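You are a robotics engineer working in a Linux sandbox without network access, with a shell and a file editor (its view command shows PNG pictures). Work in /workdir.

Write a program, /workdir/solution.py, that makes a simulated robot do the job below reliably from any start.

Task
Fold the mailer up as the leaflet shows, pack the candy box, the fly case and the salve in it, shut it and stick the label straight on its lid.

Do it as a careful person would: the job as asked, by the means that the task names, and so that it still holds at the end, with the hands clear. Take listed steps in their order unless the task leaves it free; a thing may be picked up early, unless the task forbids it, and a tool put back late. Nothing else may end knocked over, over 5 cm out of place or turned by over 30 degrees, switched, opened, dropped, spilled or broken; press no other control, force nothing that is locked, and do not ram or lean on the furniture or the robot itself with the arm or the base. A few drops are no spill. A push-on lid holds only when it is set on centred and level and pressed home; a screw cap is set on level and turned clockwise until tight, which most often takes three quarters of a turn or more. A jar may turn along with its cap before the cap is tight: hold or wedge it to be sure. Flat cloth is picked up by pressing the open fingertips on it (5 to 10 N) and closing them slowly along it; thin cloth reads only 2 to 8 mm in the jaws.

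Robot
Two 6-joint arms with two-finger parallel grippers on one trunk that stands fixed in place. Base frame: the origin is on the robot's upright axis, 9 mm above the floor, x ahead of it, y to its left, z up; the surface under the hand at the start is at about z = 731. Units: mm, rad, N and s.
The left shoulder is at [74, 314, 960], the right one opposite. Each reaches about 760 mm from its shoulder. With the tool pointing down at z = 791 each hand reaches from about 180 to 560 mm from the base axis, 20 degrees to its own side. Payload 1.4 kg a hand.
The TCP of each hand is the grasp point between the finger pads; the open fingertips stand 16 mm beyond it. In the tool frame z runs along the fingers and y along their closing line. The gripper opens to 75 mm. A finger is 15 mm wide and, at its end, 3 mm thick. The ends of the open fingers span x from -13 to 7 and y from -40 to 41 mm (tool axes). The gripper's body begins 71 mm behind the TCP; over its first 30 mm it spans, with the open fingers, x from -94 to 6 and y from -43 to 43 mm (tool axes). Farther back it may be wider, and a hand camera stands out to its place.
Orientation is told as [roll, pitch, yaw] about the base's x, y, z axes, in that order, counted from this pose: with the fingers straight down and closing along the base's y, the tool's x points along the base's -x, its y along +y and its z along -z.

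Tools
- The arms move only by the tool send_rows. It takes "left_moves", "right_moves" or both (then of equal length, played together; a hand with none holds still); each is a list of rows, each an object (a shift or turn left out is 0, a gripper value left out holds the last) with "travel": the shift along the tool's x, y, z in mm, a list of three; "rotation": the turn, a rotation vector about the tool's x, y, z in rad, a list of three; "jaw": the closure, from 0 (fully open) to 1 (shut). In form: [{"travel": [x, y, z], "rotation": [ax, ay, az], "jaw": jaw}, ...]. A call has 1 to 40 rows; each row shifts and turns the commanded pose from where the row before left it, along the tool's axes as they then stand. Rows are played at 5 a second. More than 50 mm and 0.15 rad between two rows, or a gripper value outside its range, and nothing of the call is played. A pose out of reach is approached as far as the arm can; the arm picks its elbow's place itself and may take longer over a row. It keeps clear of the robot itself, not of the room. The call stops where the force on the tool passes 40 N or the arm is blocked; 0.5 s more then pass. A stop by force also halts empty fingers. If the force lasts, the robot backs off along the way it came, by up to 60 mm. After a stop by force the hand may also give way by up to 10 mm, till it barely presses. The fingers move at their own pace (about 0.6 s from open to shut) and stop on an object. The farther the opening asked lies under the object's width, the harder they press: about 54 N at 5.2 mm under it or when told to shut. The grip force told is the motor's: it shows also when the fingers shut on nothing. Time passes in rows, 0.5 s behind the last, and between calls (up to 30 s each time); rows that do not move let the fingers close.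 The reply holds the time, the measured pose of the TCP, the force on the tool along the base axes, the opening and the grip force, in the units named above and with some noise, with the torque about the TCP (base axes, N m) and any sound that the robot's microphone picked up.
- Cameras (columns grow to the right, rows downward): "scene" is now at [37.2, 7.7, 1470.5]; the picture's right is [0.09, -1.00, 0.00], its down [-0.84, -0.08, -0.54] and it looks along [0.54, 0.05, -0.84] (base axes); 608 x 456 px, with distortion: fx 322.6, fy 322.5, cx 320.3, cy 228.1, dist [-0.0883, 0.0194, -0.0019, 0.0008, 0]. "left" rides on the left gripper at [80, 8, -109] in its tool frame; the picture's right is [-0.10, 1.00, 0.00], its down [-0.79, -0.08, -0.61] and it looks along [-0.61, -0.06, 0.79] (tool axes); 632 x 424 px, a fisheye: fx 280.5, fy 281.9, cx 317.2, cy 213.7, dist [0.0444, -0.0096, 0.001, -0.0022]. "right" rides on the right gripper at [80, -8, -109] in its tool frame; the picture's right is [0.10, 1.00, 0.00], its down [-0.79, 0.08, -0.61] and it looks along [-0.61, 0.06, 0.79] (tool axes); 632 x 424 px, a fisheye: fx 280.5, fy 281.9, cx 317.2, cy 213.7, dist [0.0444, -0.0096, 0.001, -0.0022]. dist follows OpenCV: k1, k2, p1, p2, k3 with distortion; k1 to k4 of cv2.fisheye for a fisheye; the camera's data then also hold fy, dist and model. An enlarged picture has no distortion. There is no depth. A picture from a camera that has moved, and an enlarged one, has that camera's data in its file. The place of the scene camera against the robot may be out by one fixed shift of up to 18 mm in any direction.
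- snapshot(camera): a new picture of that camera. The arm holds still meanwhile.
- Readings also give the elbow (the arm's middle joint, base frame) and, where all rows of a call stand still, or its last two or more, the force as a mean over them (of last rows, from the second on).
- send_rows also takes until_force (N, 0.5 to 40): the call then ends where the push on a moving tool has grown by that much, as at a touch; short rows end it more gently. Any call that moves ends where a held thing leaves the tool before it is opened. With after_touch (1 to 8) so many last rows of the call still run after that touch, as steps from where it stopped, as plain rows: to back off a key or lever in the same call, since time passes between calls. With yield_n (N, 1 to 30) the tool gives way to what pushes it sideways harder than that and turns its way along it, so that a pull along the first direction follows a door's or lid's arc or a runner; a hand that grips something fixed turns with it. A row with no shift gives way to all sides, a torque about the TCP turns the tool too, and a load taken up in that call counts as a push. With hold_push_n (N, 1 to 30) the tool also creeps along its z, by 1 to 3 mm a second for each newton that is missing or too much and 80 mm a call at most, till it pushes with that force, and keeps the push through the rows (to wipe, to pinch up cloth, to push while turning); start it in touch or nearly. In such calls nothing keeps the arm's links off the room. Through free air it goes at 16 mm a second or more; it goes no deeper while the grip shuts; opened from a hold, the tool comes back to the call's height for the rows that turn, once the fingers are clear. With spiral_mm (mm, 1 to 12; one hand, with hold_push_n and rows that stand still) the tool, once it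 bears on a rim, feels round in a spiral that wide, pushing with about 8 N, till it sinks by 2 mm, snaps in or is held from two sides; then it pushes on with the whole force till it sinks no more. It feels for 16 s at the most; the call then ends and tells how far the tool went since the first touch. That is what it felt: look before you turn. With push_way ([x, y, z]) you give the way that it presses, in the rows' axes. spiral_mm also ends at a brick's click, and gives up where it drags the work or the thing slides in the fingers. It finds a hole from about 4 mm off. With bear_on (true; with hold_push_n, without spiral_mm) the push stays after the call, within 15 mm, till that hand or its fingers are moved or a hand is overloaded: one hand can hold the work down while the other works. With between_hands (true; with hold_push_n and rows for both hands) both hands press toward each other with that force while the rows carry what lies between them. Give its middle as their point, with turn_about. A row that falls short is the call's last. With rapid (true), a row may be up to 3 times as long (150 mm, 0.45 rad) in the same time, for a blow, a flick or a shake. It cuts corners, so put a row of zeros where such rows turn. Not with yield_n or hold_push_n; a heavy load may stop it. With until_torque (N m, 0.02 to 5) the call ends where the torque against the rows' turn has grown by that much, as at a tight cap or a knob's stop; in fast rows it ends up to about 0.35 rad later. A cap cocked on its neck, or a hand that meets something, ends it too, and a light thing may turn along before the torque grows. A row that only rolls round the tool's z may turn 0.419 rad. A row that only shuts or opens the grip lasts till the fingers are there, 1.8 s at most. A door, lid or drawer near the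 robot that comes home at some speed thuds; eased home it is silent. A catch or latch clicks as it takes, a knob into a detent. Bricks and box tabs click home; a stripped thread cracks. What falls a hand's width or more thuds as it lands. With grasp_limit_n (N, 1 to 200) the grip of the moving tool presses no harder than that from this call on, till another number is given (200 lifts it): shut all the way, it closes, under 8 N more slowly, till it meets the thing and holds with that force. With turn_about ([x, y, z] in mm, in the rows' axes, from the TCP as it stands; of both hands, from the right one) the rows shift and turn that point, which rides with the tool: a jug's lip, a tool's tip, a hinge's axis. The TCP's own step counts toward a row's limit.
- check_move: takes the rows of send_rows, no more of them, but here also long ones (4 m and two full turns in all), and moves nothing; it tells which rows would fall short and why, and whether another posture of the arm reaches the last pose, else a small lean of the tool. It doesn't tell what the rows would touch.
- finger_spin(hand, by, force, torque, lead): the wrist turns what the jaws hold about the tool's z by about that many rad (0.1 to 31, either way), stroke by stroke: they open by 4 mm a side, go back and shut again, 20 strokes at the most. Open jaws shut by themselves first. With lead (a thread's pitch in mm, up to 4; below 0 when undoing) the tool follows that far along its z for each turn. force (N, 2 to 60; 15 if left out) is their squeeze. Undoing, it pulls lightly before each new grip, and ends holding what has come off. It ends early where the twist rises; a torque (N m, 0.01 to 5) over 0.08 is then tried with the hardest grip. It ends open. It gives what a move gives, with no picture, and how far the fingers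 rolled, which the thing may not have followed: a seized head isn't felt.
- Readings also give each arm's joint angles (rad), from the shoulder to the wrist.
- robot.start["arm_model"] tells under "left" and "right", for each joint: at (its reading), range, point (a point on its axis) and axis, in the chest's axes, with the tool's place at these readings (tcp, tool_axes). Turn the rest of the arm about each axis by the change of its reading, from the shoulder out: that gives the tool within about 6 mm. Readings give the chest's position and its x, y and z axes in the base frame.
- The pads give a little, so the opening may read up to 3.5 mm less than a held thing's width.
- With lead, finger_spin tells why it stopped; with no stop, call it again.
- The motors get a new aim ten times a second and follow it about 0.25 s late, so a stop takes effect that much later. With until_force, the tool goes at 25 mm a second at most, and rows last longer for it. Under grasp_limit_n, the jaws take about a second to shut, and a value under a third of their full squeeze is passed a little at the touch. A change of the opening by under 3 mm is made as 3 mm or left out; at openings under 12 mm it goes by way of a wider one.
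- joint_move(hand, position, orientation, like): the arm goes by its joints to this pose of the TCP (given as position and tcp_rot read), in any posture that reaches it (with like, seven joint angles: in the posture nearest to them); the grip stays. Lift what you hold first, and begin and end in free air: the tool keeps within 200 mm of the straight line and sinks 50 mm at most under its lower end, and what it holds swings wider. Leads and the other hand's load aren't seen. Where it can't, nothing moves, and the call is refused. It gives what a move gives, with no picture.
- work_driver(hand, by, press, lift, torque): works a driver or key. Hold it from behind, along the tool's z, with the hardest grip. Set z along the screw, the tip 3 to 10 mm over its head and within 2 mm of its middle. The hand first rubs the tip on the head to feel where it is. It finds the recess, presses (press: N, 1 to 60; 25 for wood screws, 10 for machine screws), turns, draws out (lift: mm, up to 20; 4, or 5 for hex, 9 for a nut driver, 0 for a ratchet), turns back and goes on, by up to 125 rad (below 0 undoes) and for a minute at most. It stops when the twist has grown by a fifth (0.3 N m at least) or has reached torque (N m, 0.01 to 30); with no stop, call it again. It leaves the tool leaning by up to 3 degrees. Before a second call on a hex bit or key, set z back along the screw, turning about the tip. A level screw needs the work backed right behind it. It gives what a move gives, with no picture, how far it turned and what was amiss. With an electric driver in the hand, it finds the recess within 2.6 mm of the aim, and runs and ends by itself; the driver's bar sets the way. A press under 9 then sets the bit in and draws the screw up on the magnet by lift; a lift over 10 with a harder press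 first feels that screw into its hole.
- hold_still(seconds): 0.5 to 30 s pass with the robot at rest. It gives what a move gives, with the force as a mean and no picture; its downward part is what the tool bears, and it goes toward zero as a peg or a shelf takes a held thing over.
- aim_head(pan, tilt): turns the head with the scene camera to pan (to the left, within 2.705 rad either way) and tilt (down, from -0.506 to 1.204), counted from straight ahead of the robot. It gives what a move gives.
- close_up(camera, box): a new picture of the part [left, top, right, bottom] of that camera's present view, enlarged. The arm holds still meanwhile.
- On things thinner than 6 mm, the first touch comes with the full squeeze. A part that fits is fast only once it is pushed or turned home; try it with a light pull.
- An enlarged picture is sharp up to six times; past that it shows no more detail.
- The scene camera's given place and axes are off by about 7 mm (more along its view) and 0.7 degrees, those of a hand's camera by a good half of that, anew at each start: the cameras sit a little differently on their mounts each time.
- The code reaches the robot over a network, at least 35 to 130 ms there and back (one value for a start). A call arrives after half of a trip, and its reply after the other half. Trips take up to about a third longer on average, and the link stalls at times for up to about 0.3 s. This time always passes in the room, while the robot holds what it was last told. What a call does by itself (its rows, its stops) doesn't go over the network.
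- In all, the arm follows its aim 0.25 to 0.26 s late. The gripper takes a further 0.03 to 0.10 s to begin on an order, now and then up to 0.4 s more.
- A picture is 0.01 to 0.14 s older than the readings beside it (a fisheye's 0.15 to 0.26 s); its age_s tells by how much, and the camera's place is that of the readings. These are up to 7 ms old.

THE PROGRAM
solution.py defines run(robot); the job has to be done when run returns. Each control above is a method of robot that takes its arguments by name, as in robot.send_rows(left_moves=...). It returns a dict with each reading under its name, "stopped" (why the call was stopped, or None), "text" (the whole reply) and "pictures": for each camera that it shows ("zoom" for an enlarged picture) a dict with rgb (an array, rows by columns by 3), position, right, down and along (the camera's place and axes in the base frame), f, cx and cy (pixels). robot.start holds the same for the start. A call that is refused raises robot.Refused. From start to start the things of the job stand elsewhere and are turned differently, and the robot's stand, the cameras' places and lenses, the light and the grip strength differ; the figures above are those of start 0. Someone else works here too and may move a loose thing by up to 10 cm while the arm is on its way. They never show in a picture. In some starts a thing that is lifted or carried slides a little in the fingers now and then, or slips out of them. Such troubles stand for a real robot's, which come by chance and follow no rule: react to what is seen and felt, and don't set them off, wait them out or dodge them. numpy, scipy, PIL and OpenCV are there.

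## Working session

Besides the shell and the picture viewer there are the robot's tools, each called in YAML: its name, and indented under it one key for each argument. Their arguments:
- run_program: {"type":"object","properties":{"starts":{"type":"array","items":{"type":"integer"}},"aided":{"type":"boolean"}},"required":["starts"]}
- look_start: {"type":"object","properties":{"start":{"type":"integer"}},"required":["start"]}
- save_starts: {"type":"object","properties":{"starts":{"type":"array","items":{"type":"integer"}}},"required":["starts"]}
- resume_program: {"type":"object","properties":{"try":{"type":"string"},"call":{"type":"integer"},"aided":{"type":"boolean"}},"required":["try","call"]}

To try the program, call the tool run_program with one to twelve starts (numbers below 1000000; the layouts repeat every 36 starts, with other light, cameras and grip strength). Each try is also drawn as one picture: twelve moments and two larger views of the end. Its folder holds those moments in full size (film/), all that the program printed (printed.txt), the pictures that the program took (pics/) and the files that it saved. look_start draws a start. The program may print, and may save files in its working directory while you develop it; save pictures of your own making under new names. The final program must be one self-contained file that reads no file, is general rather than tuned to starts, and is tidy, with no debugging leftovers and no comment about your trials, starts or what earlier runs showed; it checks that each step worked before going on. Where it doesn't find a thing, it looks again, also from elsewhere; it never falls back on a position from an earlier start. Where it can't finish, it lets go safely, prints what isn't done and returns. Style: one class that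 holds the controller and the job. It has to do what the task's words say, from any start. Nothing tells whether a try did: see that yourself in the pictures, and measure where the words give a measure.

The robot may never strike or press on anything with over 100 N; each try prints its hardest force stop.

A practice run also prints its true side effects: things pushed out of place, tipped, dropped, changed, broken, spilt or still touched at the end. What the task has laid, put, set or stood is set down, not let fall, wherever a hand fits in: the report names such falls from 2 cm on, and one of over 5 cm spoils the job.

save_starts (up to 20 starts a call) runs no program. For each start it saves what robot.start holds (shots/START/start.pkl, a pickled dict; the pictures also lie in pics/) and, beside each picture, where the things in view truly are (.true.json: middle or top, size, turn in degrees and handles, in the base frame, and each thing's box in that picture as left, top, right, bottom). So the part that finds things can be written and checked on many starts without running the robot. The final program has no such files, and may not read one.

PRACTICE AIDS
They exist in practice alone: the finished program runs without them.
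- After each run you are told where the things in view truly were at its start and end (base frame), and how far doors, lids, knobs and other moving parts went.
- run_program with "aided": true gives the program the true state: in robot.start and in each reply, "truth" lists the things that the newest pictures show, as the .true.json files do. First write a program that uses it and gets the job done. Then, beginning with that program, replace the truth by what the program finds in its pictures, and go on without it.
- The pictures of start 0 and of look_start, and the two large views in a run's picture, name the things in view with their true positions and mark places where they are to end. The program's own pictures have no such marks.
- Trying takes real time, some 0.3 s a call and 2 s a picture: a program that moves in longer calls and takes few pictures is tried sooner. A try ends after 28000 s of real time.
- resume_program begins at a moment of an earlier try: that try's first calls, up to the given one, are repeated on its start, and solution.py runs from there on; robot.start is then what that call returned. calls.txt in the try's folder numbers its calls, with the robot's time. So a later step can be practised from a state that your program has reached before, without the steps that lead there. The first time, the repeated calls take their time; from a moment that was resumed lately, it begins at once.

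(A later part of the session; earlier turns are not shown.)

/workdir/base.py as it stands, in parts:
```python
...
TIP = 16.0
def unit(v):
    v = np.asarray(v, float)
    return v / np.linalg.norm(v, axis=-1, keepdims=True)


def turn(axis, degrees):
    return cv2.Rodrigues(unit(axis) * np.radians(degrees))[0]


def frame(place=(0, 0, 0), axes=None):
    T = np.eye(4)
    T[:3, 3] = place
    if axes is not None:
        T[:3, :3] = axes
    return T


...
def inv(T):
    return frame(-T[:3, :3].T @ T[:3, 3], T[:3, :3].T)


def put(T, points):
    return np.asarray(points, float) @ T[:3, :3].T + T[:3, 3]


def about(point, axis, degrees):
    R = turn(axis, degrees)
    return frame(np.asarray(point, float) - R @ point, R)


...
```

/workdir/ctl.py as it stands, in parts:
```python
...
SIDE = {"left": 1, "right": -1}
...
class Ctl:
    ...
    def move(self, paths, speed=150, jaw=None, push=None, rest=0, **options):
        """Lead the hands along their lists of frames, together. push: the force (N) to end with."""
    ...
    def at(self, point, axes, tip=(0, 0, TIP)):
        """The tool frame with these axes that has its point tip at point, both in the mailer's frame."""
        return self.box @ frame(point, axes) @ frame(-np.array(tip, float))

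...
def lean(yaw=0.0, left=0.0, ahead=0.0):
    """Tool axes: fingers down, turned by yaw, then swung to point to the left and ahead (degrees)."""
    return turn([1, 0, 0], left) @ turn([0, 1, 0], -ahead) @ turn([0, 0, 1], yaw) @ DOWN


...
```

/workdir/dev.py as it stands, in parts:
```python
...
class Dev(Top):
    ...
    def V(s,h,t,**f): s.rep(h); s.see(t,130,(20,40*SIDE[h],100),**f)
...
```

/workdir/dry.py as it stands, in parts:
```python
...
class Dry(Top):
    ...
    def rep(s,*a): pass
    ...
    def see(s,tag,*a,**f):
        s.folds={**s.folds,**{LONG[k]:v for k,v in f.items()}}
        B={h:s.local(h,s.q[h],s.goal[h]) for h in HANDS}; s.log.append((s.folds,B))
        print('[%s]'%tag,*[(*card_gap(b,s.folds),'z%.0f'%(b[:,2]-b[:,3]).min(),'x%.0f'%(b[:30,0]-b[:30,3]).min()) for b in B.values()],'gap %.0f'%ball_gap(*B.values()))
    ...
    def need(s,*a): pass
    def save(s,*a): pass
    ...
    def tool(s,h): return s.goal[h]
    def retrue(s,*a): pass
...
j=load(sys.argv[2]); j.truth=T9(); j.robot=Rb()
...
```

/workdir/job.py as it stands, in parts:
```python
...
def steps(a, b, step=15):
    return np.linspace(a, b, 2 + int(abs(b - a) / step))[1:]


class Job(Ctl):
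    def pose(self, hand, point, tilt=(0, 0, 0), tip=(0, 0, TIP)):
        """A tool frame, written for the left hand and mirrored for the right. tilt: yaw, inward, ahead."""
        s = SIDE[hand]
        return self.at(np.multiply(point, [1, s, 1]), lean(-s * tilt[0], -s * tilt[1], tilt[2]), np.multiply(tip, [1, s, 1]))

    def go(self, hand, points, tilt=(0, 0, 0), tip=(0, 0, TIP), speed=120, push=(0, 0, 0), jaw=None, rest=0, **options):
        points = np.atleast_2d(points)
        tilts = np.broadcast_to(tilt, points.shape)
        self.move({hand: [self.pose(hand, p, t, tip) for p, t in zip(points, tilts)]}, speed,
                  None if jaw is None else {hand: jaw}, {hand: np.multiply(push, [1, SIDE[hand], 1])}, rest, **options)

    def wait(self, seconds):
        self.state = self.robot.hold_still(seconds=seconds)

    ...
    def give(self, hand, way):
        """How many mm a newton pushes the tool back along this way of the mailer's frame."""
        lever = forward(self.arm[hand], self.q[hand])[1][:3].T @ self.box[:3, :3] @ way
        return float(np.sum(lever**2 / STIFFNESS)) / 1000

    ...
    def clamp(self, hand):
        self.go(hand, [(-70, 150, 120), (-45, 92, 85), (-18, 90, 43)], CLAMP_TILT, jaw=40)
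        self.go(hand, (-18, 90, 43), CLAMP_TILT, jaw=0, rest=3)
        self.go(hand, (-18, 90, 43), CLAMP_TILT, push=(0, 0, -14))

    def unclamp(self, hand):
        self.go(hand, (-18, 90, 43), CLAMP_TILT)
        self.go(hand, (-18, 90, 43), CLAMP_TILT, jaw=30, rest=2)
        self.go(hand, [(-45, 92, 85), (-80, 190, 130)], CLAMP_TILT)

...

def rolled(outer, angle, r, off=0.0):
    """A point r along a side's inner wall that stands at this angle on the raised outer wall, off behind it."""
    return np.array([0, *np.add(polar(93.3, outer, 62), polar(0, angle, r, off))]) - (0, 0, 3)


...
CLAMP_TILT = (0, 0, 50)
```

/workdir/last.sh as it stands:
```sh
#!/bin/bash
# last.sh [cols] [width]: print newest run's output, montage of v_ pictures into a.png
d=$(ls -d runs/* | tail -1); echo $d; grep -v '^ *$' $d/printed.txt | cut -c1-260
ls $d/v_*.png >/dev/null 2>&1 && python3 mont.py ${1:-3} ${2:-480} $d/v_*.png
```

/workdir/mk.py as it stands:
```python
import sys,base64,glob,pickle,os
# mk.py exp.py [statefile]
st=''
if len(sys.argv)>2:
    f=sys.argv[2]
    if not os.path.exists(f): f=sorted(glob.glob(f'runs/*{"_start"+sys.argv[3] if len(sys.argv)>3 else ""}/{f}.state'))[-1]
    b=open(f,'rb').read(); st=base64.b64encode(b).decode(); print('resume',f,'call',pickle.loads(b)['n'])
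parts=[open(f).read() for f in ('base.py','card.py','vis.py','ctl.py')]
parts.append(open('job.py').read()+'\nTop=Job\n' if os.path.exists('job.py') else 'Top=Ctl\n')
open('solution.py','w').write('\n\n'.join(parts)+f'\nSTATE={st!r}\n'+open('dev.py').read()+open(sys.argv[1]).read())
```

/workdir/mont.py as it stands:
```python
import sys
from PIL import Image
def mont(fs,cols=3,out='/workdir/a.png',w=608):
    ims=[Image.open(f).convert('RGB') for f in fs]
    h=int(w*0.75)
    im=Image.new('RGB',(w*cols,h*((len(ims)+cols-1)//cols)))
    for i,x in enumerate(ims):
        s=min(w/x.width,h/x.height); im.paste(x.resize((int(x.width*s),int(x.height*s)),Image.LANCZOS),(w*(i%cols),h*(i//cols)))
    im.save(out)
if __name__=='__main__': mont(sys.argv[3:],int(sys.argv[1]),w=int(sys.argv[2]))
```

```bash
cd /workdir && python3 - <<'E'
s=open('/workdir/job.py').read()
s=s.replace("[(-70, 150, 120), (-45, 92, 85), (-18, 90, 43)], CLAMP_TILT, jaw=40","[(-50, 150, 120), (-35, 92, 75), (-18, 90, 43)], [(0, 0, 35), CLAMP_TILT, CLAMP_TILT], jaw=40")
s=s.replace("[(-45, 92, 85), (-80, 190, 130)], CLAMP_TILT","[(-35, 92, 75), (-50, 190, 130)], [CLAMP_TILT, (0, 0, 30)]")
open('/workdir/job.py','w').write(s)
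E
python3 mk.py e.py runs/063_start29/a.state
```

```text
resume runs/063_start29/a.state call 560
```

resume_program:
  try: "063_start29"
  call: 560
  aided: true

```text
start 29: the program ran to its end; ended at 890 s after 87 calls; force stops 0; side effects: gift mailer left side is still touched; gift mailer left inner is still touched; picture: runs/064_start29/film.png
truly, at the start (base frame, mm): mailer middle [408.0, -18.0, 734.0], turned -73.0 degrees; candy box middle [336.0, 391.0, 741.0], turned 1.0 degrees; mailer inside top [412.0, -16.0, 735.0], turned -73.0 degrees; fly case middle [482.0, 298.0, 741.0], turned -116.0 degrees; salve middle [434.0, 437.0, 741.0], turned -89.0 degrees; label middle [574.0, -238.0, 807.0], turned -118.0 degrees; mailer left inner wall middle [354.0, 161.0, 734.0], turned to -0.0 degrees (shut 90.0, open 0.0); mailer left wall top middle [363.0, 131.0, 734.0], turned to -0.0 degrees (shut 90.0, open 0.0); mailer left outer wall middle [372.0, 100.0, 734.0], turned to -0.0 degrees (shut 90.0, open 0.0); mailer left front ear middle [300.0, 67.0, 734.0], turned to -0.0 degrees (shut 90.0, open 0.0); mailer left back ear middle [451.0, 113.0, 734.0], turned to 0.0 degrees (shut 90.0, open 0.0); mailer left lid wing middle [531.0, 128.0, 734.0], turned to 0.0 degrees (shut 90.0, open 0.0); mailer right front ear middle [365.0, -148.0, 734.0], turned to -0.0 degrees (shut 90.0, open 0.0); mailer right inner wall middle [462.0, -196.0, 734.0], turned to -0.0 degrees (shut 90.0, open 0.0); mailer right wall top middle [453.0, -166.0, 734.0], turned to -0.0 degrees (shut 90.0, open 0.0); mailer front wall middle [331.0, -41.0, 734.0], turned to 0.0 degrees (shut 90.0, open 0.0)
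truly, at the end (base frame, mm): mailer middle [421.0, 2.0, 734.0], turned -91.0 degrees; candy box middle [432.0, -14.0, 744.0], turned -92.0 degrees; mailer inside top [425.0, 2.0, 735.0], turned -91.0 degrees; fly case middle [429.0, 13.0, 761.0], turned 88.0 degrees; salve middle [434.0, 52.0, 744.0], turned 149.0 degrees; label middle [574.0, -238.0, 807.0], turned -118.0 degrees; mailer left front ear middle [394.0, 93.0, 761.0], turned to 89.5 degrees (shut 90.0, open 0.0); mailer left wall top middle [423.0, 92.0, 792.0], turned to 87.6 degrees (shut 90.0, open 0.0); mailer left inner wall middle [423.0, 89.0, 764.0], turned to 92.9 degrees (shut 90.0, open 0.0); mailer left outer wall middle [423.0, 96.0, 763.0], turned to 89.9 degrees (shut 90.0, open 0.0); mailer left lid wing middle [455.0, 83.0, 842.0], turned to 92.6 degrees (shut 90.0, open 0.0); mailer front wall middle [370.0, 3.0, 762.0], turned to 89.5 degrees (shut 90.0, open 0.0); mailer right lid wing middle [452.0, -79.0, 842.0], turned to 93.8 degrees (shut 90.0, open 0.0); mailer back wall middle [473.0, 1.0, 763.0], turned to 89.2 degrees (shut 90.0, open 0.0); mailer tuck flap middle [464.0, 1.0, 914.0], turned to 28.7 degrees (shut 90.0, open 0.0); mailer lid middle [475.0, 1.0, 842.0], turned to -0.1 degrees (shut 90.0, open 0.0)
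truly, parts that move: mailer left inner wall turns from 90 (shut) to 0 (open) degrees: -0 at the start, -0 to 93.1 on the way, 92.9 at the end; mailer left wall top turns from 90 (shut) to 0 (open) degrees: -0 at the start, -0 to 87.6 on the way, 87.6 at the end; mailer left outer wall turns from 90 (shut) to 0 (open) degrees: -0 at the start, -0 to 90.4 on the way, 89.9 at the end; mailer left front ear turns from 90 (shut) to 0 (open) degrees: -0 at the start, -0 to 90 on the way, 89.5 at the end; mailer left back ear turns from 90 (shut) to 0 (open) degrees: 0 at the start, 0 to 0 on the way, 0 at the end; mailer left lid wing turns from 90 (shut) to 0 (open) degrees: 0 at the start, 0 to 156.4 on the way, 92.6 at the end; mailer right front ear turns from 90 (shut) to 0 (open) degrees: -0 at the start, -0 to 90 on the way, 89.4 at the end; mailer right inner wall turns from 90 (shut) to 0 (open) degrees: -0 at the start, -0 to 100.2 on the way, 94.4 at the end
```

```bash
cd /workdir && ./last.sh 6 270
```

```text
runs/064_start29
[true] 785 
[s] 785 
 L 75,116,108 err -0,-1,-0 F -0,1,2 w 0.0 g46 [behind] 796 Ri=94 y=3
0:1.0N:-1 20:0.9N:4 40:1.3N:3 60:1.7N:8 60:2.8N:-2  L 25,106,106 err -2,-0,-2 F 3,4,1 w 0.0 g46 [wing] 801 Lw=53
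79:1.5N:2 98:1.9N:5 118:2.9N:-4 137:2.1N:-3 156:1.5N:2 156:1.8N:-0  L 36,53,107 err 0,-0,-1 F -2,2,1 w 0.0 g46 [wing] 806 lid=-3 Lw=156
 L 36,53,106 err -0,-0,-2 F -2,2,1 w 0.0 g46 [wing] 813 
 L -11,151,148 err -1,1,-2 F 4,-1,-2 w 0.0 g46 [rel] 815 lid=-1 Lw=93
[true] 820 Rt=85
[s] 820 
 R 75,117,108 err -0,-0,-0 F -2,1,1 w 0.0 g46 [behind] 832 
0:1.0N:-0 20:1.0N:2 40:1.3N:7 60:2.4N:5 60:3.3N:-3  R 23,106,108 err -4,-1,-0 F 3,2,-2 w 0.0 g46 [wing] 837 Rw=51
79:1.5N:4 98:2.3N:5 118:3.3N:-4 137:2.6N:-4 156:2.0N:-0 156:2.0N:-2  R 36,50,110 err -0,-4,2 F -4,2,1 w 0.0 g46 [wing] 842 lid=-4 Rw=158
 R 35,50,110 err -1,-4,2 F -4,2,0 w 0.0 g45 [wing] 849 
 R -11,149,149 err -1,-1,-1 F 0,-1,-2 w 0.0 g46 [rel] 851 lid=-1 Rw=94
[s] 851 
SAVED a call 612
[true] 851 
 R 58,79,223 err 0,-1,-1 F -5,2,-2 w 50.0 g0 [side] 854 
 R 58,39,183 err 0,-1,-1 F -0,0,2 w 2.2 g60 [pinch] 857 tuck=3
 R 35,40,171 err 1,-0,0 F -1,2,4 w 2.2 g60 [t] 863 tuck=65
 R 25,80,216 err 0,0,1 F 4,-3,0 w 50.0 g0 [rel] 868 tuck=33
 R 8,45,232 err -2,0,-2 F -6,2,-2 w 50.0 g0 [above] 870 
 R 7,34,183 err -0,5,-6 F 2,0,4 w 50.0 g0 [p] 871 B=90 lid=4 tuck=38
 R 6,32,173 err 7,3,-3 F 6,-2,2 w 50.0 g0 [p] 873 lid=8 tuck=40
 R 7,31,161 err 11,2,0 F 4,0,3 w 50.0 g1 [p] 874 lid=11 tuck=35
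 R 10,29,159 err 7,-1,14 F -6,4,8 w 44.3 g0 [p] 875 lid=7
 R 34,32,160 err 20,2,23 F -4,5,8 w 32.4 g0 [p] 876 lid=-1 tuck=31
 R 60,33,128 err -10,4,-4 F -5,1,1 w 24.8 g0 [sq] 879 lid=-8
 R 67,33,132 err 1,4,-0 F 3,0,3 w 18.0 g1 [sq] 880 tuck=28
 R 68,32,133 err 3,3,0 F 3,-0,3 w 15.5 g2 [sq] 882 
 R 68,32,133 err 3,2,1 F 4,-1,3 w 15.5 g2 [held] 887 
 R 19,113,202 err -1,-1,-2 F 5,-1,0 w 40.3 g0 [rel] 890 lid=-0
SAVED b call 647
```

View /workdir/a.png

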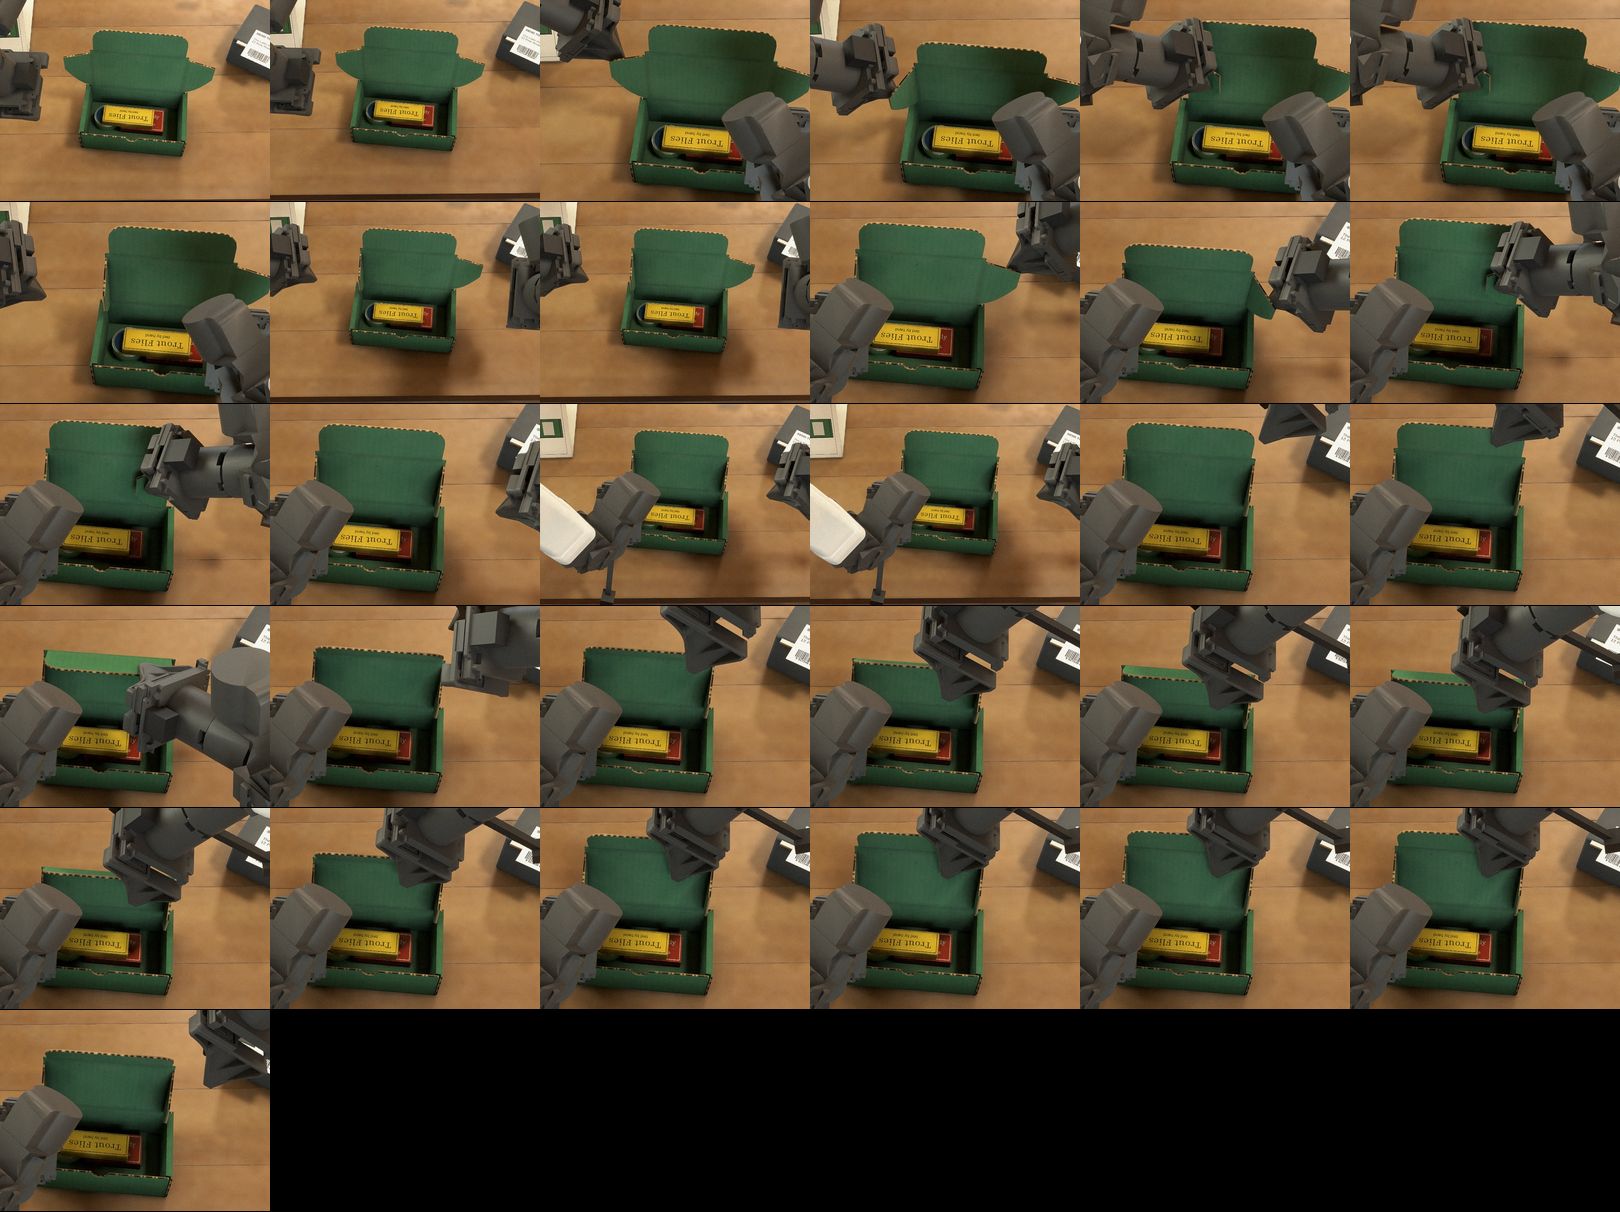

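```bash
cd /workdir; python3 - <<'E'
s=open('/workdir/job.py').read()
s=s.replace('''

def rolled(''','''
    def fold_tuck(self, hand, angle=158):
        s, tilt = SIDE[hand], (90, 45, 0)

        def swing(t):
            return about([56, 0, 158], [0, -1, 0], t)

        def grip(t, back=0):
            return self.box @ swing(t) @ inv(self.box) @ self.pose(hand, (56, 30 + back, 186 + back), tilt)
        self.move({hand: [self.pose(hand, (0, 130, 220), tilt), grip(0, 40)]}, 150, jaw={hand: 50})
        self.move({hand: grip(0)}, 80)
        self.move({}, jaw={hand: 0}, rest=3)
        self.move({hand: [grip(t) for t in steps(0, 64)]}, 100, rest=5); self.V(hand, 'broke', tuck=64)
        axes = (inv(self.box) @ grip(64))[:3, :3]

        def upper(t, jaw):
            return self.at(put(swing(t), (57.5, 28 * s, 191)), axes, (7, s * jaw / 2, TIP))
        force = 4
        for t, jaw in ((75, 16), (90, 30), (110, 44), (130, 56), (145, 56), (angle, 56), (angle, 56)):
            along = swing(t)[:3, :3] @ [-1, 0, 0]
            self.move({hand: upper(t, jaw)}, 70, {hand: jaw}, {hand: force * unit(along + [0, 0, -0.5])})
            lag = (self.goal[hand] - self.tool(hand))[:3, 3] @ self.box[:3, :3] @ along
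            force = np.clip(force + 0.8 * lag / self.give(hand, along), 0, 9); self.V(hand, 'p%.1f' % force, tuck=t)
        self.wait(5); self.V(hand, 'held')
        self.move({hand: [upper(t, 56) for t in (140, 120, 100, 75)]}, 100)
        self.move({hand: self.goal[hand] @ frame([0, 0, -70])}, 100); self.V(hand, 'rel', tuck=93)


def rolled(''')
open('/workdir/job.py','w').write(s)
E
cat > e.py <<'E'
def exp(j):
    L,R='left','right'
    j.retrue(); j.see('s',F=90,B=88,Lo=90,Lt=90,Li=90,Ro=90,Rt=90,Ri=90,Lfe=90,Lbe=90,Rfe=90,Rbe=90,Lw=92,Rw=92)
    j.fold_tuck(R); j.need('tuck',80)
    j.unclamp(L); j.retrue(); j.save('a')
    def lid(a): return about([53,0,58],[0,-1,0],a)
    def fold(a): return put(lid(a),(57,25,159))
    def ta(a): return (0,12,np.interp(a,[0,60],[58,45]))
    E=(7,0,-6)
    j.go(R,[fold(0)+(-30,30,60),fold(0)+(8,0,22)],ta(0),E,jaw=0); j.V(R,'above')
    j.go(R,fold(0),ta(0),E,40,(0,0,-4)); j.V(R,'on')
    for a,f in ((8,(-2,0,-9)),(20,(-1,0,-8)),(32,(0,0,-6)),(45,(0,0,-4))):
        j.go(R,fold(a),ta(a),E,40,f); j.V(R,'lid',lid=a)
    j.save('b')
E
python3 dry.py e.py runs/064_start29/a.state | cut -c1-120; python3 mk.py e.py runs/064_start29/a.state
```

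```text
[s] (-4, 'left outer', 11, 'z42', 'x-201') (83, 'right wing', 15, 'z145', 'x-105') gap 161
[broke] (-4, 'left outer', 11, 'z42', 'x-201') (-4, 'tuck', 11, 'z158', 'x-146') gap 41
[p4.0] (-4, 'left outer', 11, 'z42', 'x-201') (8, 'tuck', 11, 'z149', 'x-161') gap 34
[p4.0] (-4, 'left outer', 11, 'z42', 'x-201') (9, 'tuck', 11, 'z134', 'x-165') gap 34
[p4.0] (-4, 'left outer', 11, 'z42', 'x-201') (12, 'tuck', 11, 'z117', 'x-166') gap 38
[p4.0] (-4, 'left outer', 11, 'z42', 'x-201') (18, 'tuck', 11, 'z101', 'x-163') gap 43
[p4.0] (-4, 'left outer', 11, 'z42', 'x-201') (21, 'tuck', 11, 'z96', 'x-157') gap 47
[p4.0] (-4, 'left outer', 11, 'z42', 'x-201') (19, 'right wing', 12, 'z92', 'x-150') gap 49
[p4.0] (-4, 'left outer', 11, 'z42', 'x-201') (19, 'right wing', 12, 'z92', 'x-150') gap 49
[held] (-4, 'left outer', 11, 'z42', 'x-201') (19, 'right wing', 12, 'z92', 'x-150') gap 49
[rel] (-4, 'left outer', 11, 'z42', 'x-201') (68, 'tuck', 11, 'z154', 'x-213') gap 87
[above] (114, 'left wing', 15, 'z154', 'x-211') (30, 'lid', 11, 'z154', 'x-92') gap 123
[on] (114, 'left wing', 15, 'z154', 'x-211') (6, 'tuck', 11, 'z130', 'x-101') gap 120
[lid] (112, 'left wing', 15, 'z154', 'x-211') (3, 'tuck', 11, 'z132', 'x-119') gap 116
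[lid] (111, 'tuck', 15, 'z154', 'x-211') (6, 'lid', 11, 'z134', 'x-139') gap 114
[lid] (109, 'lid', 15, 'z154', 'x-211') (7, 'lid', 11, 'z133', 'x-156') gap 114
[lid] (107, 'lid', 15, 'z154', 'x-211') (7, 'lid', 11, 'z127', 'x-173') gap 114
time 31.6
resume runs/064_start29/a.state call 612
```

resume_program:
  try: "064_start29"
  call: 612
  aided: true

```text
start 29: the program ran to its end; ended at 878 s after 27 calls; force stops 0; side effects: gift mailer left side is still touched; gift mailer left inner is still touched; picture: runs/065_start29/film.png
truly, at the start (base frame, mm): mailer middle [408.0, -18.0, 734.0], turned -73.0 degrees; candy box middle [336.0, 391.0, 741.0], turned 1.0 degrees; mailer inside top [412.0, -16.0, 735.0], turned -73.0 degrees; fly case middle [482.0, 298.0, 741.0], turned -116.0 degrees; salve middle [434.0, 437.0, 741.0], turned -89.0 degrees; label middle [574.0, -238.0, 807.0], turned -118.0 degrees; mailer left inner wall middle [354.0, 161.0, 734.0], turned to -0.0 degrees (shut 90.0, open 0.0); mailer left wall top middle [363.0, 131.0, 734.0], turned to -0.0 degrees (shut 90.0, open 0.0); mailer left outer wall middle [372.0, 100.0, 734.0], turned to -0.0 degrees (shut 90.0, open 0.0); mailer left front ear middle [300.0, 67.0, 734.0], turned to -0.0 degrees (shut 90.0, open 0.0); mailer left back ear middle [451.0, 113.0, 734.0], turned to 0.0 degrees (shut 90.0, open 0.0); mailer left lid wing middle [531.0, 128.0, 734.0], turned to 0.0 degrees (shut 90.0, open 0.0); mailer right front ear middle [365.0, -148.0, 734.0], turned to -0.0 degrees (shut 90.0, open 0.0); mailer right inner wall middle [462.0, -196.0, 734.0], turned to -0.0 degrees (shut 90.0, open 0.0); mailer right wall top middle [453.0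, -166.0, 734.0], turned to -0.0 degrees (shut 90.0, open 0.0); mailer front wall middle [331.0, -41.0, 734.0], turned to 0.0 degrees (shut 90.0, open 0.0)
truly, at the end (base frame, mm): mailer middle [422.0, 2.0, 734.0], turned -91.0 degrees; candy box middle [432.0, -14.0, 744.0], turned -92.0 degrees; mailer inside top [426.0, 2.0, 735.0], turned -91.0 degrees; fly case middle [429.0, 13.0, 761.0], turned 88.0 degrees; salve middle [434.0, 52.0, 744.0], turned 149.0 degrees; label middle [574.0, -238.0, 807.0], turned -118.0 degrees; mailer left wall top middle [423.0, 92.0, 792.0], turned to 87.6 degrees (shut 90.0, open 0.0); mailer left inner wall middle [423.0, 89.0, 764.0], turned to 92.9 degrees (shut 90.0, open 0.0); mailer left outer wall middle [423.0, 96.0, 763.0], turned to 89.9 degrees (shut 90.0, open 0.0); mailer left lid wing middle [450.0, 83.0, 841.0], turned to 92.6 degrees (shut 90.0, open 0.0); mailer front wall middle [370.0, 3.0, 762.0], turned to 89.5 degrees (shut 90.0, open 0.0); mailer right lid wing middle [447.0, -79.0, 841.0], turned to 93.8 degrees (shut 90.0, open 0.0); mailer tuck flap middle [451.0, 2.0, 911.0], turned to 34.0 degrees (shut 90.0, open 0.0); mailer right wall top middle [420.0, -88.0, 792.0], turned to 84.8 degrees (shut 90.0, open 0.0); mailer back wall middle [472.0, 1.0, 763.0], turned to 91.1 degrees (shut 90.0, open 0.0); mailer lid middle [469.0, 1.0, 841.0], turned to 2.0 degrees (shut 90.0, open 0.0)
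truly, parts that move: mailer left inner wall turns from 90 (shut) to 0 (open) degrees: -0 at the start, -0 to 93.1 on the way, 92.9 at the end; mailer left wall top turns from 90 (shut) to 0 (open) degrees: -0 at the start, -0 to 87.6 on the way, 87.6 at the end; mailer left outer wall turns from 90 (shut) to 0 (open) degrees: -0 at the start, -0 to 90.4 on the way, 89.9 at the end; mailer left front ear turns from 90 (shut) to 0 (open) degrees: -0 at the start, -0 to -0 on the way, -0 at the end; mailer left back ear turns from 90 (shut) to 0 (open) degrees: 0 at the start, 0 to 0 on the way, 0 at the end; mailer left lid wing turns from 90 (shut) to 0 (open) degrees: 0 at the start, 0 to 156.4 on the way, 92.6 at the end; mailer right front ear turns from 90 (shut) to 0 (open) degrees: -0 at the start, -0 to -0 on the way, -0 at the end; mailer right inner wall turns from 90 (shut) to 0 (open) degrees: -0 at the start, -0 to 94.4 on the way, 94.4 at the end
```

```bash
cd /workdir && ./last.sh 6 270
```

```text
runs/065_start29
[true] 851 
[s] 851 
 R 32,30,172 err 1,-0,2 F -1,2,2 w 2.2 g60 [broke] 860 tuck=68
 R 19,26,162 err 2,2,-1 F 2,1,6 w 16.2 g2 [p4.0] 862 B=90 lid=8 tuck=55
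 R 17,23,157 err 5,0,9 F -0,1,9 w 30.6 g2 [p4.8] 863 
 R 16,22,147 err 6,-1,16 F -1,1,8 w 43.9 g2 [p6.3] 864 
 R 25,21,138 err 12,-2,24 F -2,-0,8 w 56.5 g3 [p8.4] 865 tuck=58
 R 35,22,137 err 16,-1,29 F -3,-0,10 w 56.5 g4 [p9.0] 866 lid=6 tuck=60
 R 44,25,132 err 19,2,27 F -3,-1,7 w 56.5 g3 [p6.2] 867 
 R 45,27,132 err 20,4,27 F -2,1,7 w 56.5 g2 [p3.1] 868 
 R 44,25,132 err 19,2,27 F -2,-1,6 w 56.5 g2 [held] 874 
 R -37,74,166 err 0,1,-0 F 2,-3,-3 w 56.2 g0 [rel] 877 lid=2 tuck=34
Trouble('tuck bad') [('exp', 880), ('need', 875)]
[err] 877 
```

View /workdir/a.png

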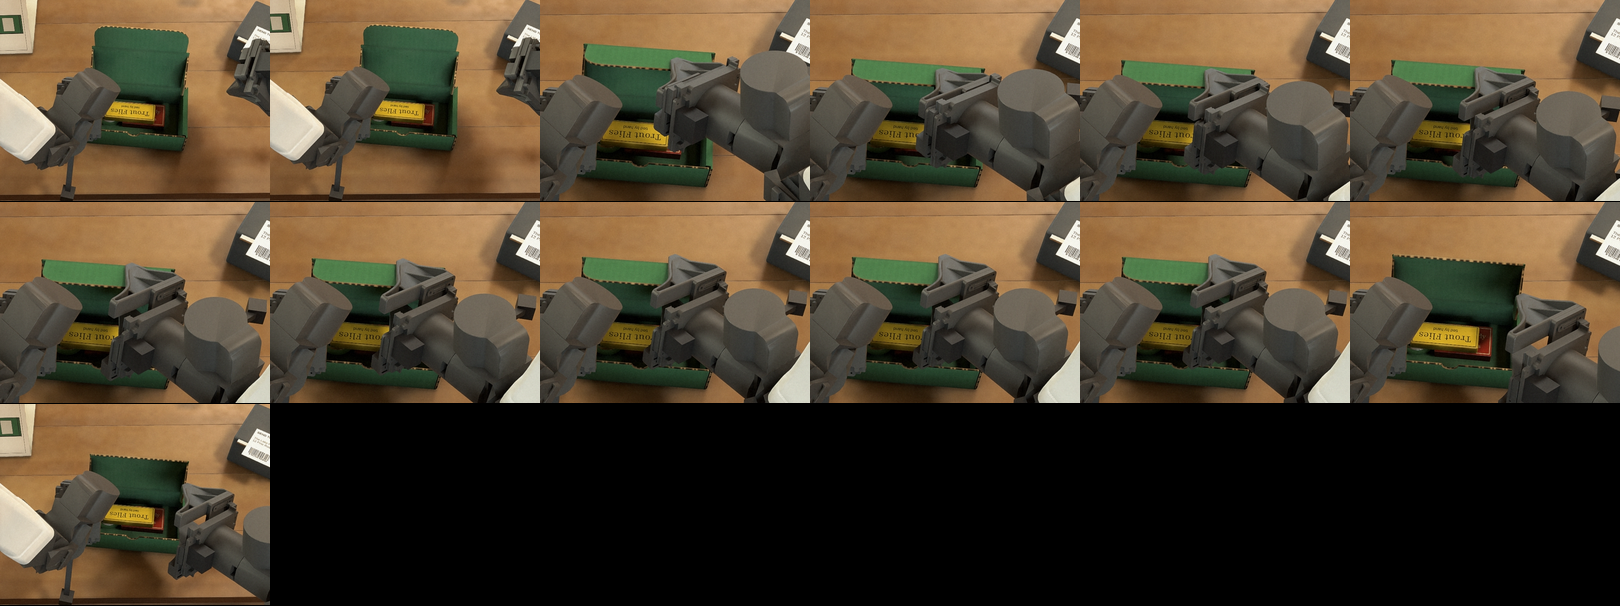

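```bash
cd /workdir && python3 - <<'E'
s=open('/workdir/job.py').read()
s=s.replace("self.pose(hand, (56, 30 + back, 186 + back), tilt)","self.pose(hand, (56, 35 + back, 196 + back), tilt, (7, 0, TIP))")
s=s.replace("(57.5, 28 * s, 191)","(57.5, 35 * s, 196)").replace("s, tilt = SIDE[hand], (90, 45, 0)","s, tilt = SIDE[hand], (90, 50, 0)").replace("        force = 4\n","        force = 6\n").replace("along), 0, 9); self.V","along), 0, 11); self.V")
open('/workdir/job.py','w').write(s)
E
python3 mk.py e.py runs/064_start29/a.state
```

```text
resume runs/064_start29/a.state call 612
```

resume_program:
  try: "064_start29"
  call: 612
  aided: true

```text
start 29: the program ran to its end; ended at 894 s after 42 calls; force stops 0; side effects: gift mailer lid is still touched; picture: runs/066_start29/film.png
truly, at the start (base frame, mm): mailer middle [408.0, -18.0, 734.0], turned -73.0 degrees; candy box middle [336.0, 391.0, 741.0], turned 1.0 degrees; mailer inside top [412.0, -16.0, 735.0], turned -73.0 degrees; fly case middle [482.0, 298.0, 741.0], turned -116.0 degrees; salve middle [434.0, 437.0, 741.0], turned -89.0 degrees; label middle [574.0, -238.0, 807.0], turned -118.0 degrees; mailer left inner wall middle [354.0, 161.0, 734.0], turned to -0.0 degrees (shut 90.0, open 0.0); mailer left wall top middle [363.0, 131.0, 734.0], turned to -0.0 degrees (shut 90.0, open 0.0); mailer left outer wall middle [372.0, 100.0, 734.0], turned to -0.0 degrees (shut 90.0, open 0.0); mailer left front ear middle [300.0, 67.0, 734.0], turned to -0.0 degrees (shut 90.0, open 0.0); mailer left back ear middle [451.0, 113.0, 734.0], turned to 0.0 degrees (shut 90.0, open 0.0); mailer left lid wing middle [531.0, 128.0, 734.0], turned to 0.0 degrees (shut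 90.0, open 0.0); mailer right front ear middle [365.0, -148.0, 734.0], turned to -0.0 degrees (shut 90.0, open 0.0); mailer right inner wall middle [462.0, -196.0, 734.0], turned to -0.0 degrees (shut 90.0, open 0.0); mailer right wall top middle [453.0, -166.0, 734.0], turned to -0.0 degrees (shut 90.0, open 0.0); mailer front wall middle [331.0, -41.0, 734.0], turned to 0.0 degrees (shut 90.0, open 0.0)
truly, at the end (base frame, mm): mailer middle [418.0, 4.0, 734.0], turned -91.0 degrees; candy box middle [430.0, -13.0, 744.0], turned -92.0 degrees; mailer inside top [422.0, 3.0, 735.0], turned -91.0 degrees; fly case middle [426.0, 14.0, 761.0], turned 88.0 degrees; salve middle [432.0, 54.0, 744.0], turned 149.0 degrees; label middle [574.0, -238.0, 807.0], turned -118.0 degrees; mailer tuck flap middle [398.0, 4.0, 880.0], turned to 66.3 degrees (shut 90.0, open 0.0); mailer lid middle [446.0, 3.0, 836.0], turned to 25.1 degrees (shut 90.0, open 0.0); mailer right lid wing middle [425.0, -82.0, 827.0], turned to 80.7 degrees (shut 90.0, open 0.0); mailer right wall top middle [416.0, -87.0, 792.0], turned to 90.1 degrees (shut 90.0, open 0.0); mailer left lid wing middle [429.0, 84.0, 827.0], turned to 92.6 degrees (shut 90.0, open 0.0); mailer back wall middle [469.0, 2.0, 763.0], turned to 91.3 degrees (shut 90.0, open 0.0); mailer right inner wall middle [416.0, -83.0, 763.0], turned to 89.9 degrees (shut 90.0, open 0.0); mailer right outer wall middle [416.0, -90.0, 763.0], turned to 89.6 degrees (shut 90.0, open 0.0); mailer left wall top middle [420.0, 94.0, 792.0], turned to 86.0 degrees (shut 90.0, open 0.0); mailer front wall middle [366.0, 5.0, 762.0], turned to 89.5 degrees (shut 90.0, open 0.0)
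truly, parts that move: mailer left inner wall turns from 90 (shut) to 0 (open) degrees: -0 at the start, -0 to 93.3 on the way, 93.3 at the end; mailer left wall top turns from 90 (shut) to 0 (open) degrees: -0 at the start, -0 to 87.6 on the way, 86 at the end; mailer left outer wall turns from 90 (shut) to 0 (open) degrees: -0 at the start, -0 to 89.8 on the way, 89.5 at the end; mailer left front ear turns from 90 (shut) to 0 (open) degrees: -0 at the start, -0 to 89.5 on the way, 89.4 at the end; mailer left back ear turns from 90 (shut) to 0 (open) degrees: 0 at the start, 0 to 89.5 on the way, 89.4 at the end; mailer left lid wing turns from 90 (shut) to 0 (open) degrees: 0 at the start, 0 to 92.6 on the way, 92.6 at the end; mailer right front ear turns from 90 (shut) to 0 (open) degrees: -0 at the start, -0 to 89.4 on the way, 89.4 at the end; mailer right inner wall turns from 90 (shut) to 0 (open) degrees: -0 at the start, -0 to 90.2 on the way, 89.9 at the end
```

```bash
cd /workdir && ./last.sh 6 270
```

```text
runs/066_start29
[true] 851 
[s] 851 
 R 18,30,178 err 1,-0,1 F -0,3,3 w 2.2 g60 [broke] 860 tuck=67
 R 9,28,168 err -2,-3,3 F -1,2,9 w 16.6 g3 [p6.2] 862 lid=7
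 R 8,28,159 err 2,-2,11 F -1,1,8 w 31.0 g3 [p7.1] 863 
 R 7,28,137 err 1,-3,8 F -1,-1,7 w 44.3 g2 [p7.9] 864 lid=5 tuck=106
 R 3,41,87 err -5,10,-25 F -3,0,6 w 56.2 g0 [p4.9] 866 lid=-1 Rt=90 Ri=90
 R 12,39,88 err -4,9,-17 F -4,0,3 w 56.5 g0 [p3.0] 867 lid=-2 Rw=90
 R 23,36,92 err 0,6,-9 F -2,-0,4 w 56.5 g0 [p2.0] 868 Rw=82
 R 24,35,93 err 1,5,-8 F -2,1,2 w 56.5 g0 [p0.6] 869 
 R 24,36,92 err 1,5,-8 F -1,0,1 w 56.5 g0 [held] 875 
 R -39,85,165 err -1,0,-1 F 3,-2,-3 w 56.5 g0 [rel] 878 
[true] 882 tuck=66
SAVED a call 642
 R 87,25,174 err -1,1,-1 F -4,4,0 w 0.0 g42 [above] 887 
 R 83,28,156 err 4,4,3 F -0,1,7 w 0.0 g42 [on] 889 
 R 66,25,157 err 1,2,5 F 2,0,12 w 0.0 g42 [lid] 890 lid=6
 R 45,22,153 err 1,-1,6 F 1,-1,10 w 0.0 g43 [lid] 891 B=91 lid=15
 R 29,27,144 err 5,3,7 F 2,-0,6 w 0.0 g42 [lid] 893 lid=25
 R 26,24,146 err 21,1,23 F 4,0,7 w 0.0 g42 [lid] 894 x=418
SAVED b call 654
```

View /workdir/a.png

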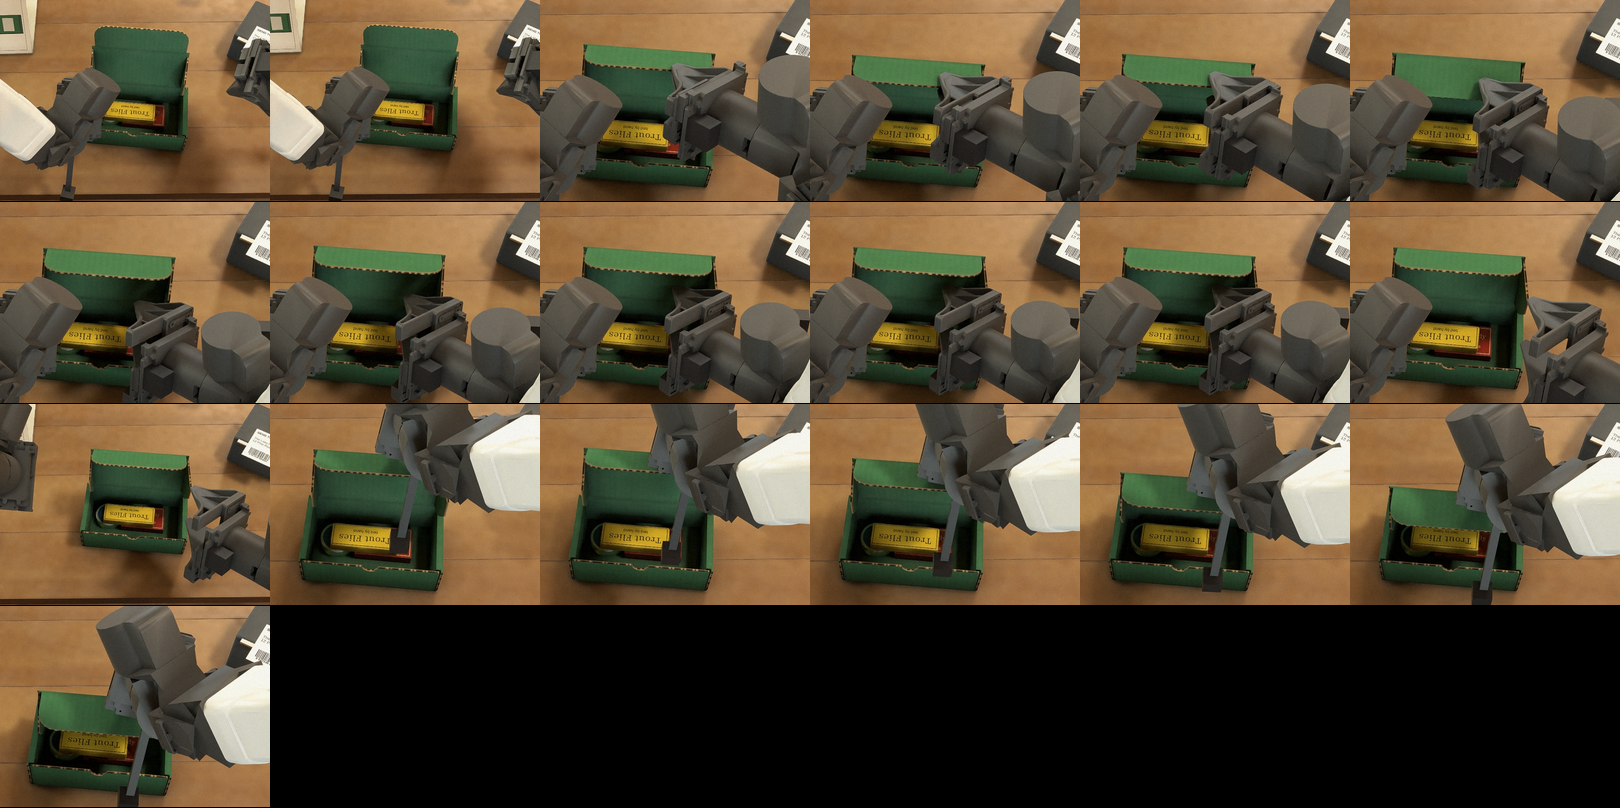

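```bash
cd /workdir; python3 - <<'E'
s=open('/workdir/job.py').read()
a=s.index('        force = 6\n'); b=s.index('\n\ndef rolled(')
s=s[:a]+'''        for t, jaw, force in ((75, 16, 6), (90, 28, 7), (104, 38, 7)):
            self.move({hand: upper(t, jaw)}, 70, {hand: jaw}, {hand: swing(t + 3)[:3, :3] @ [-force, 0, 0]}); self.V(hand, 'p', tuck=t)
        self.wait(2); self.V(hand, 'held')
        self.move({hand: [upper(t, 38) for t in (80, 55)]}, 100)
        self.move({hand: self.goal[hand] @ frame([0, 0, -45])}, 100); self.V(hand, 'rel', tuck=60)

    def squeeze_tuck(self, hand):
        def top(t):
            return put(about([55, 0, 158], [0, -1, 0], t), (56.5, 35, 196))
        tilt = (90, 35, 0)
        self.go(hand, top(60) + (-10, 20, 40), tilt, (7, 25, TIP), jaw=50); self.V(hand, 'above')
        self.go(hand, top(60), tilt, (7, 25, TIP), 60)
        for t, jaw, push in ((75, 50, (0, 0, -4)), (95, 50, (1.5, 0, -6)), (115, 40, (1.5, 0, -6)), (135, 31, (0, 0, -4))):
            self.go(hand, top(t), tilt, (7, jaw / 2, TIP), 60, push, jaw); self.V(hand, 'p', tuck=t)
        for jaw in (23, 17):
            self.go(hand, (56.5, 35, 123), tilt, (7, -jaw / 2, TIP), 60, (0, 0, -1), jaw, 2); self.V(hand, 'sq', tuck=155)
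        self.wait(5); self.V(hand, 'held')
        self.go(hand, (37, 35, 130), tilt, (7, 0, TIP), 60, jaw=50)
        self.go(hand, [(37, 45, 175), (20, 120, 200)], tilt, (7, 0, TIP), 80); self.V(hand, 'rel', tuck=92)
'''+s[b:]
open('/workdir/job.py','w').write(s)
s=open('e.py').read()
s=s.replace("j.need('tuck',80)","j.need('tuck',45); j.squeeze_tuck(R)").replace("j.save('a')","j.save('a'); j.need('tuck',84); j.need('Rw',87)")
s=s.replace("(45,(0,0,-4))","(44,(0,0,-5)),(54,(0,0,-4))")
s+='''    j.need('lid',45)
    A=turn([0,-1,0],64)@lean(-90,-50,0)
    def face(x,z): return j.at((x,35,z),A,(7,0,16))
    j.move({L:[face(-90,110),face(-65,86)]},120,jaw={L:0}); j.V(L,'near')
    for a,x,z,f in ((55,-45,86,1.5),(56,-37,85,3),(62,-40,77,3),(69,-43,68,2)):
        j.move({L:face(x,z),R:j.pose(R,fold(a),ta(a),E)},40,push={L:(f,0,0),R:(-f/2,0,-5)}); j.rep(R); j.V(L,'in',lid=a)
    j.move({L:[face(-70,75),j.pose(L,(-50,190,130),(0,0,30))]},120); j.V(L,'off')
    j.save('c')
    for a,f in ((80,5),(90,6),(90,12),(90,18)):
        j.go(R,put(lid(a),(55,25,135)),ta(a),(7,0,16),40,(0,0,-f),rest=2); j.V(R,'shut',lid=a)
    j.go(R,[(-24,25,65),(-30,30,100),(-50,200,140)],ta(90),(7,0,16)); j.wait(5); j.V(R,'end')
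    j.save('d')
'''
open('e.py','w').write(s)
E
python3 dry.py e.py runs/064_start29/a.state | cut -c1-120 | tail -22; python3 mk.py e.py runs/064_start29/a.state
```

```text
[lid] (111, 'tuck', 15, 'z154', 'x-211') (6, 'lid', 11, 'z134', 'x-139') gap 114
[lid] (109, 'lid', 15, 'z154', 'x-211') (7, 'lid', 11, 'z133', 'x-156') gap 114
[lid] (107, 'lid', 15, 'z154', 'x-211') (7, 'lid', 11, 'z127', 'x-172') gap 114
[lid] (109, 'lid', 15, 'z154', 'x-211') (7, 'lid', 11, 'z120', 'x-183') gap 115
   gap 54 reach 83
[near] (40, 'front', 11, 'z24', 'x-247') (7, 'lid', 11, 'z120', 'x-183') gap 54
   gap 50 reach 73
[in] (8, 'front', 11, 'z43', 'x-222') (7, 'lid', 11, 'z118', 'x-186') gap 51
   gap 51 reach 49
[in] (-4, 'front', 11, 'z48', 'x-213') (7, 'lid', 11, 'z117', 'x-187') gap 51
   gap 53 reach 63
[in] (6, 'front', 11, 'z28', 'x-218') (7, 'lid', 11, 'z111', 'x-192') gap 55
   gap 57 reach 83
[in] (17, 'front', 11, 'z6', 'x-225') (6, 'lid', 11, 'z100', 'x-198') gap 57
   gap 61 reach 112
[off] (118, 'lid', 15, 'z154', 'x-212') (6, 'lid', 11, 'z100', 'x-198') gap 119
[shut] (128, 'lid', 11, 'z154', 'x-212') (15, 'lid', 11, 'z90', 'x-194') gap 126
[shut] (133, 'left outer', 11, 'z154', 'x-212') (18, 'lid', 11, 'z77', 'x-196') gap 131
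[shut] (133, 'left outer', 11, 'z154', 'x-212') (16, 'lid', 11, 'z76', 'x-199') gap 132
[shut] (133, 'left outer', 11, 'z154', 'x-212') (12, 'lid', 11, 'z73', 'x-202') gap 135
[end] (133, 'left outer', 11, 'z154', 'x-212') (151, 'right outer', 11, 'z158', 'x-221') gap 315
time 63.6
resume runs/064_start29/a.state call 612
```

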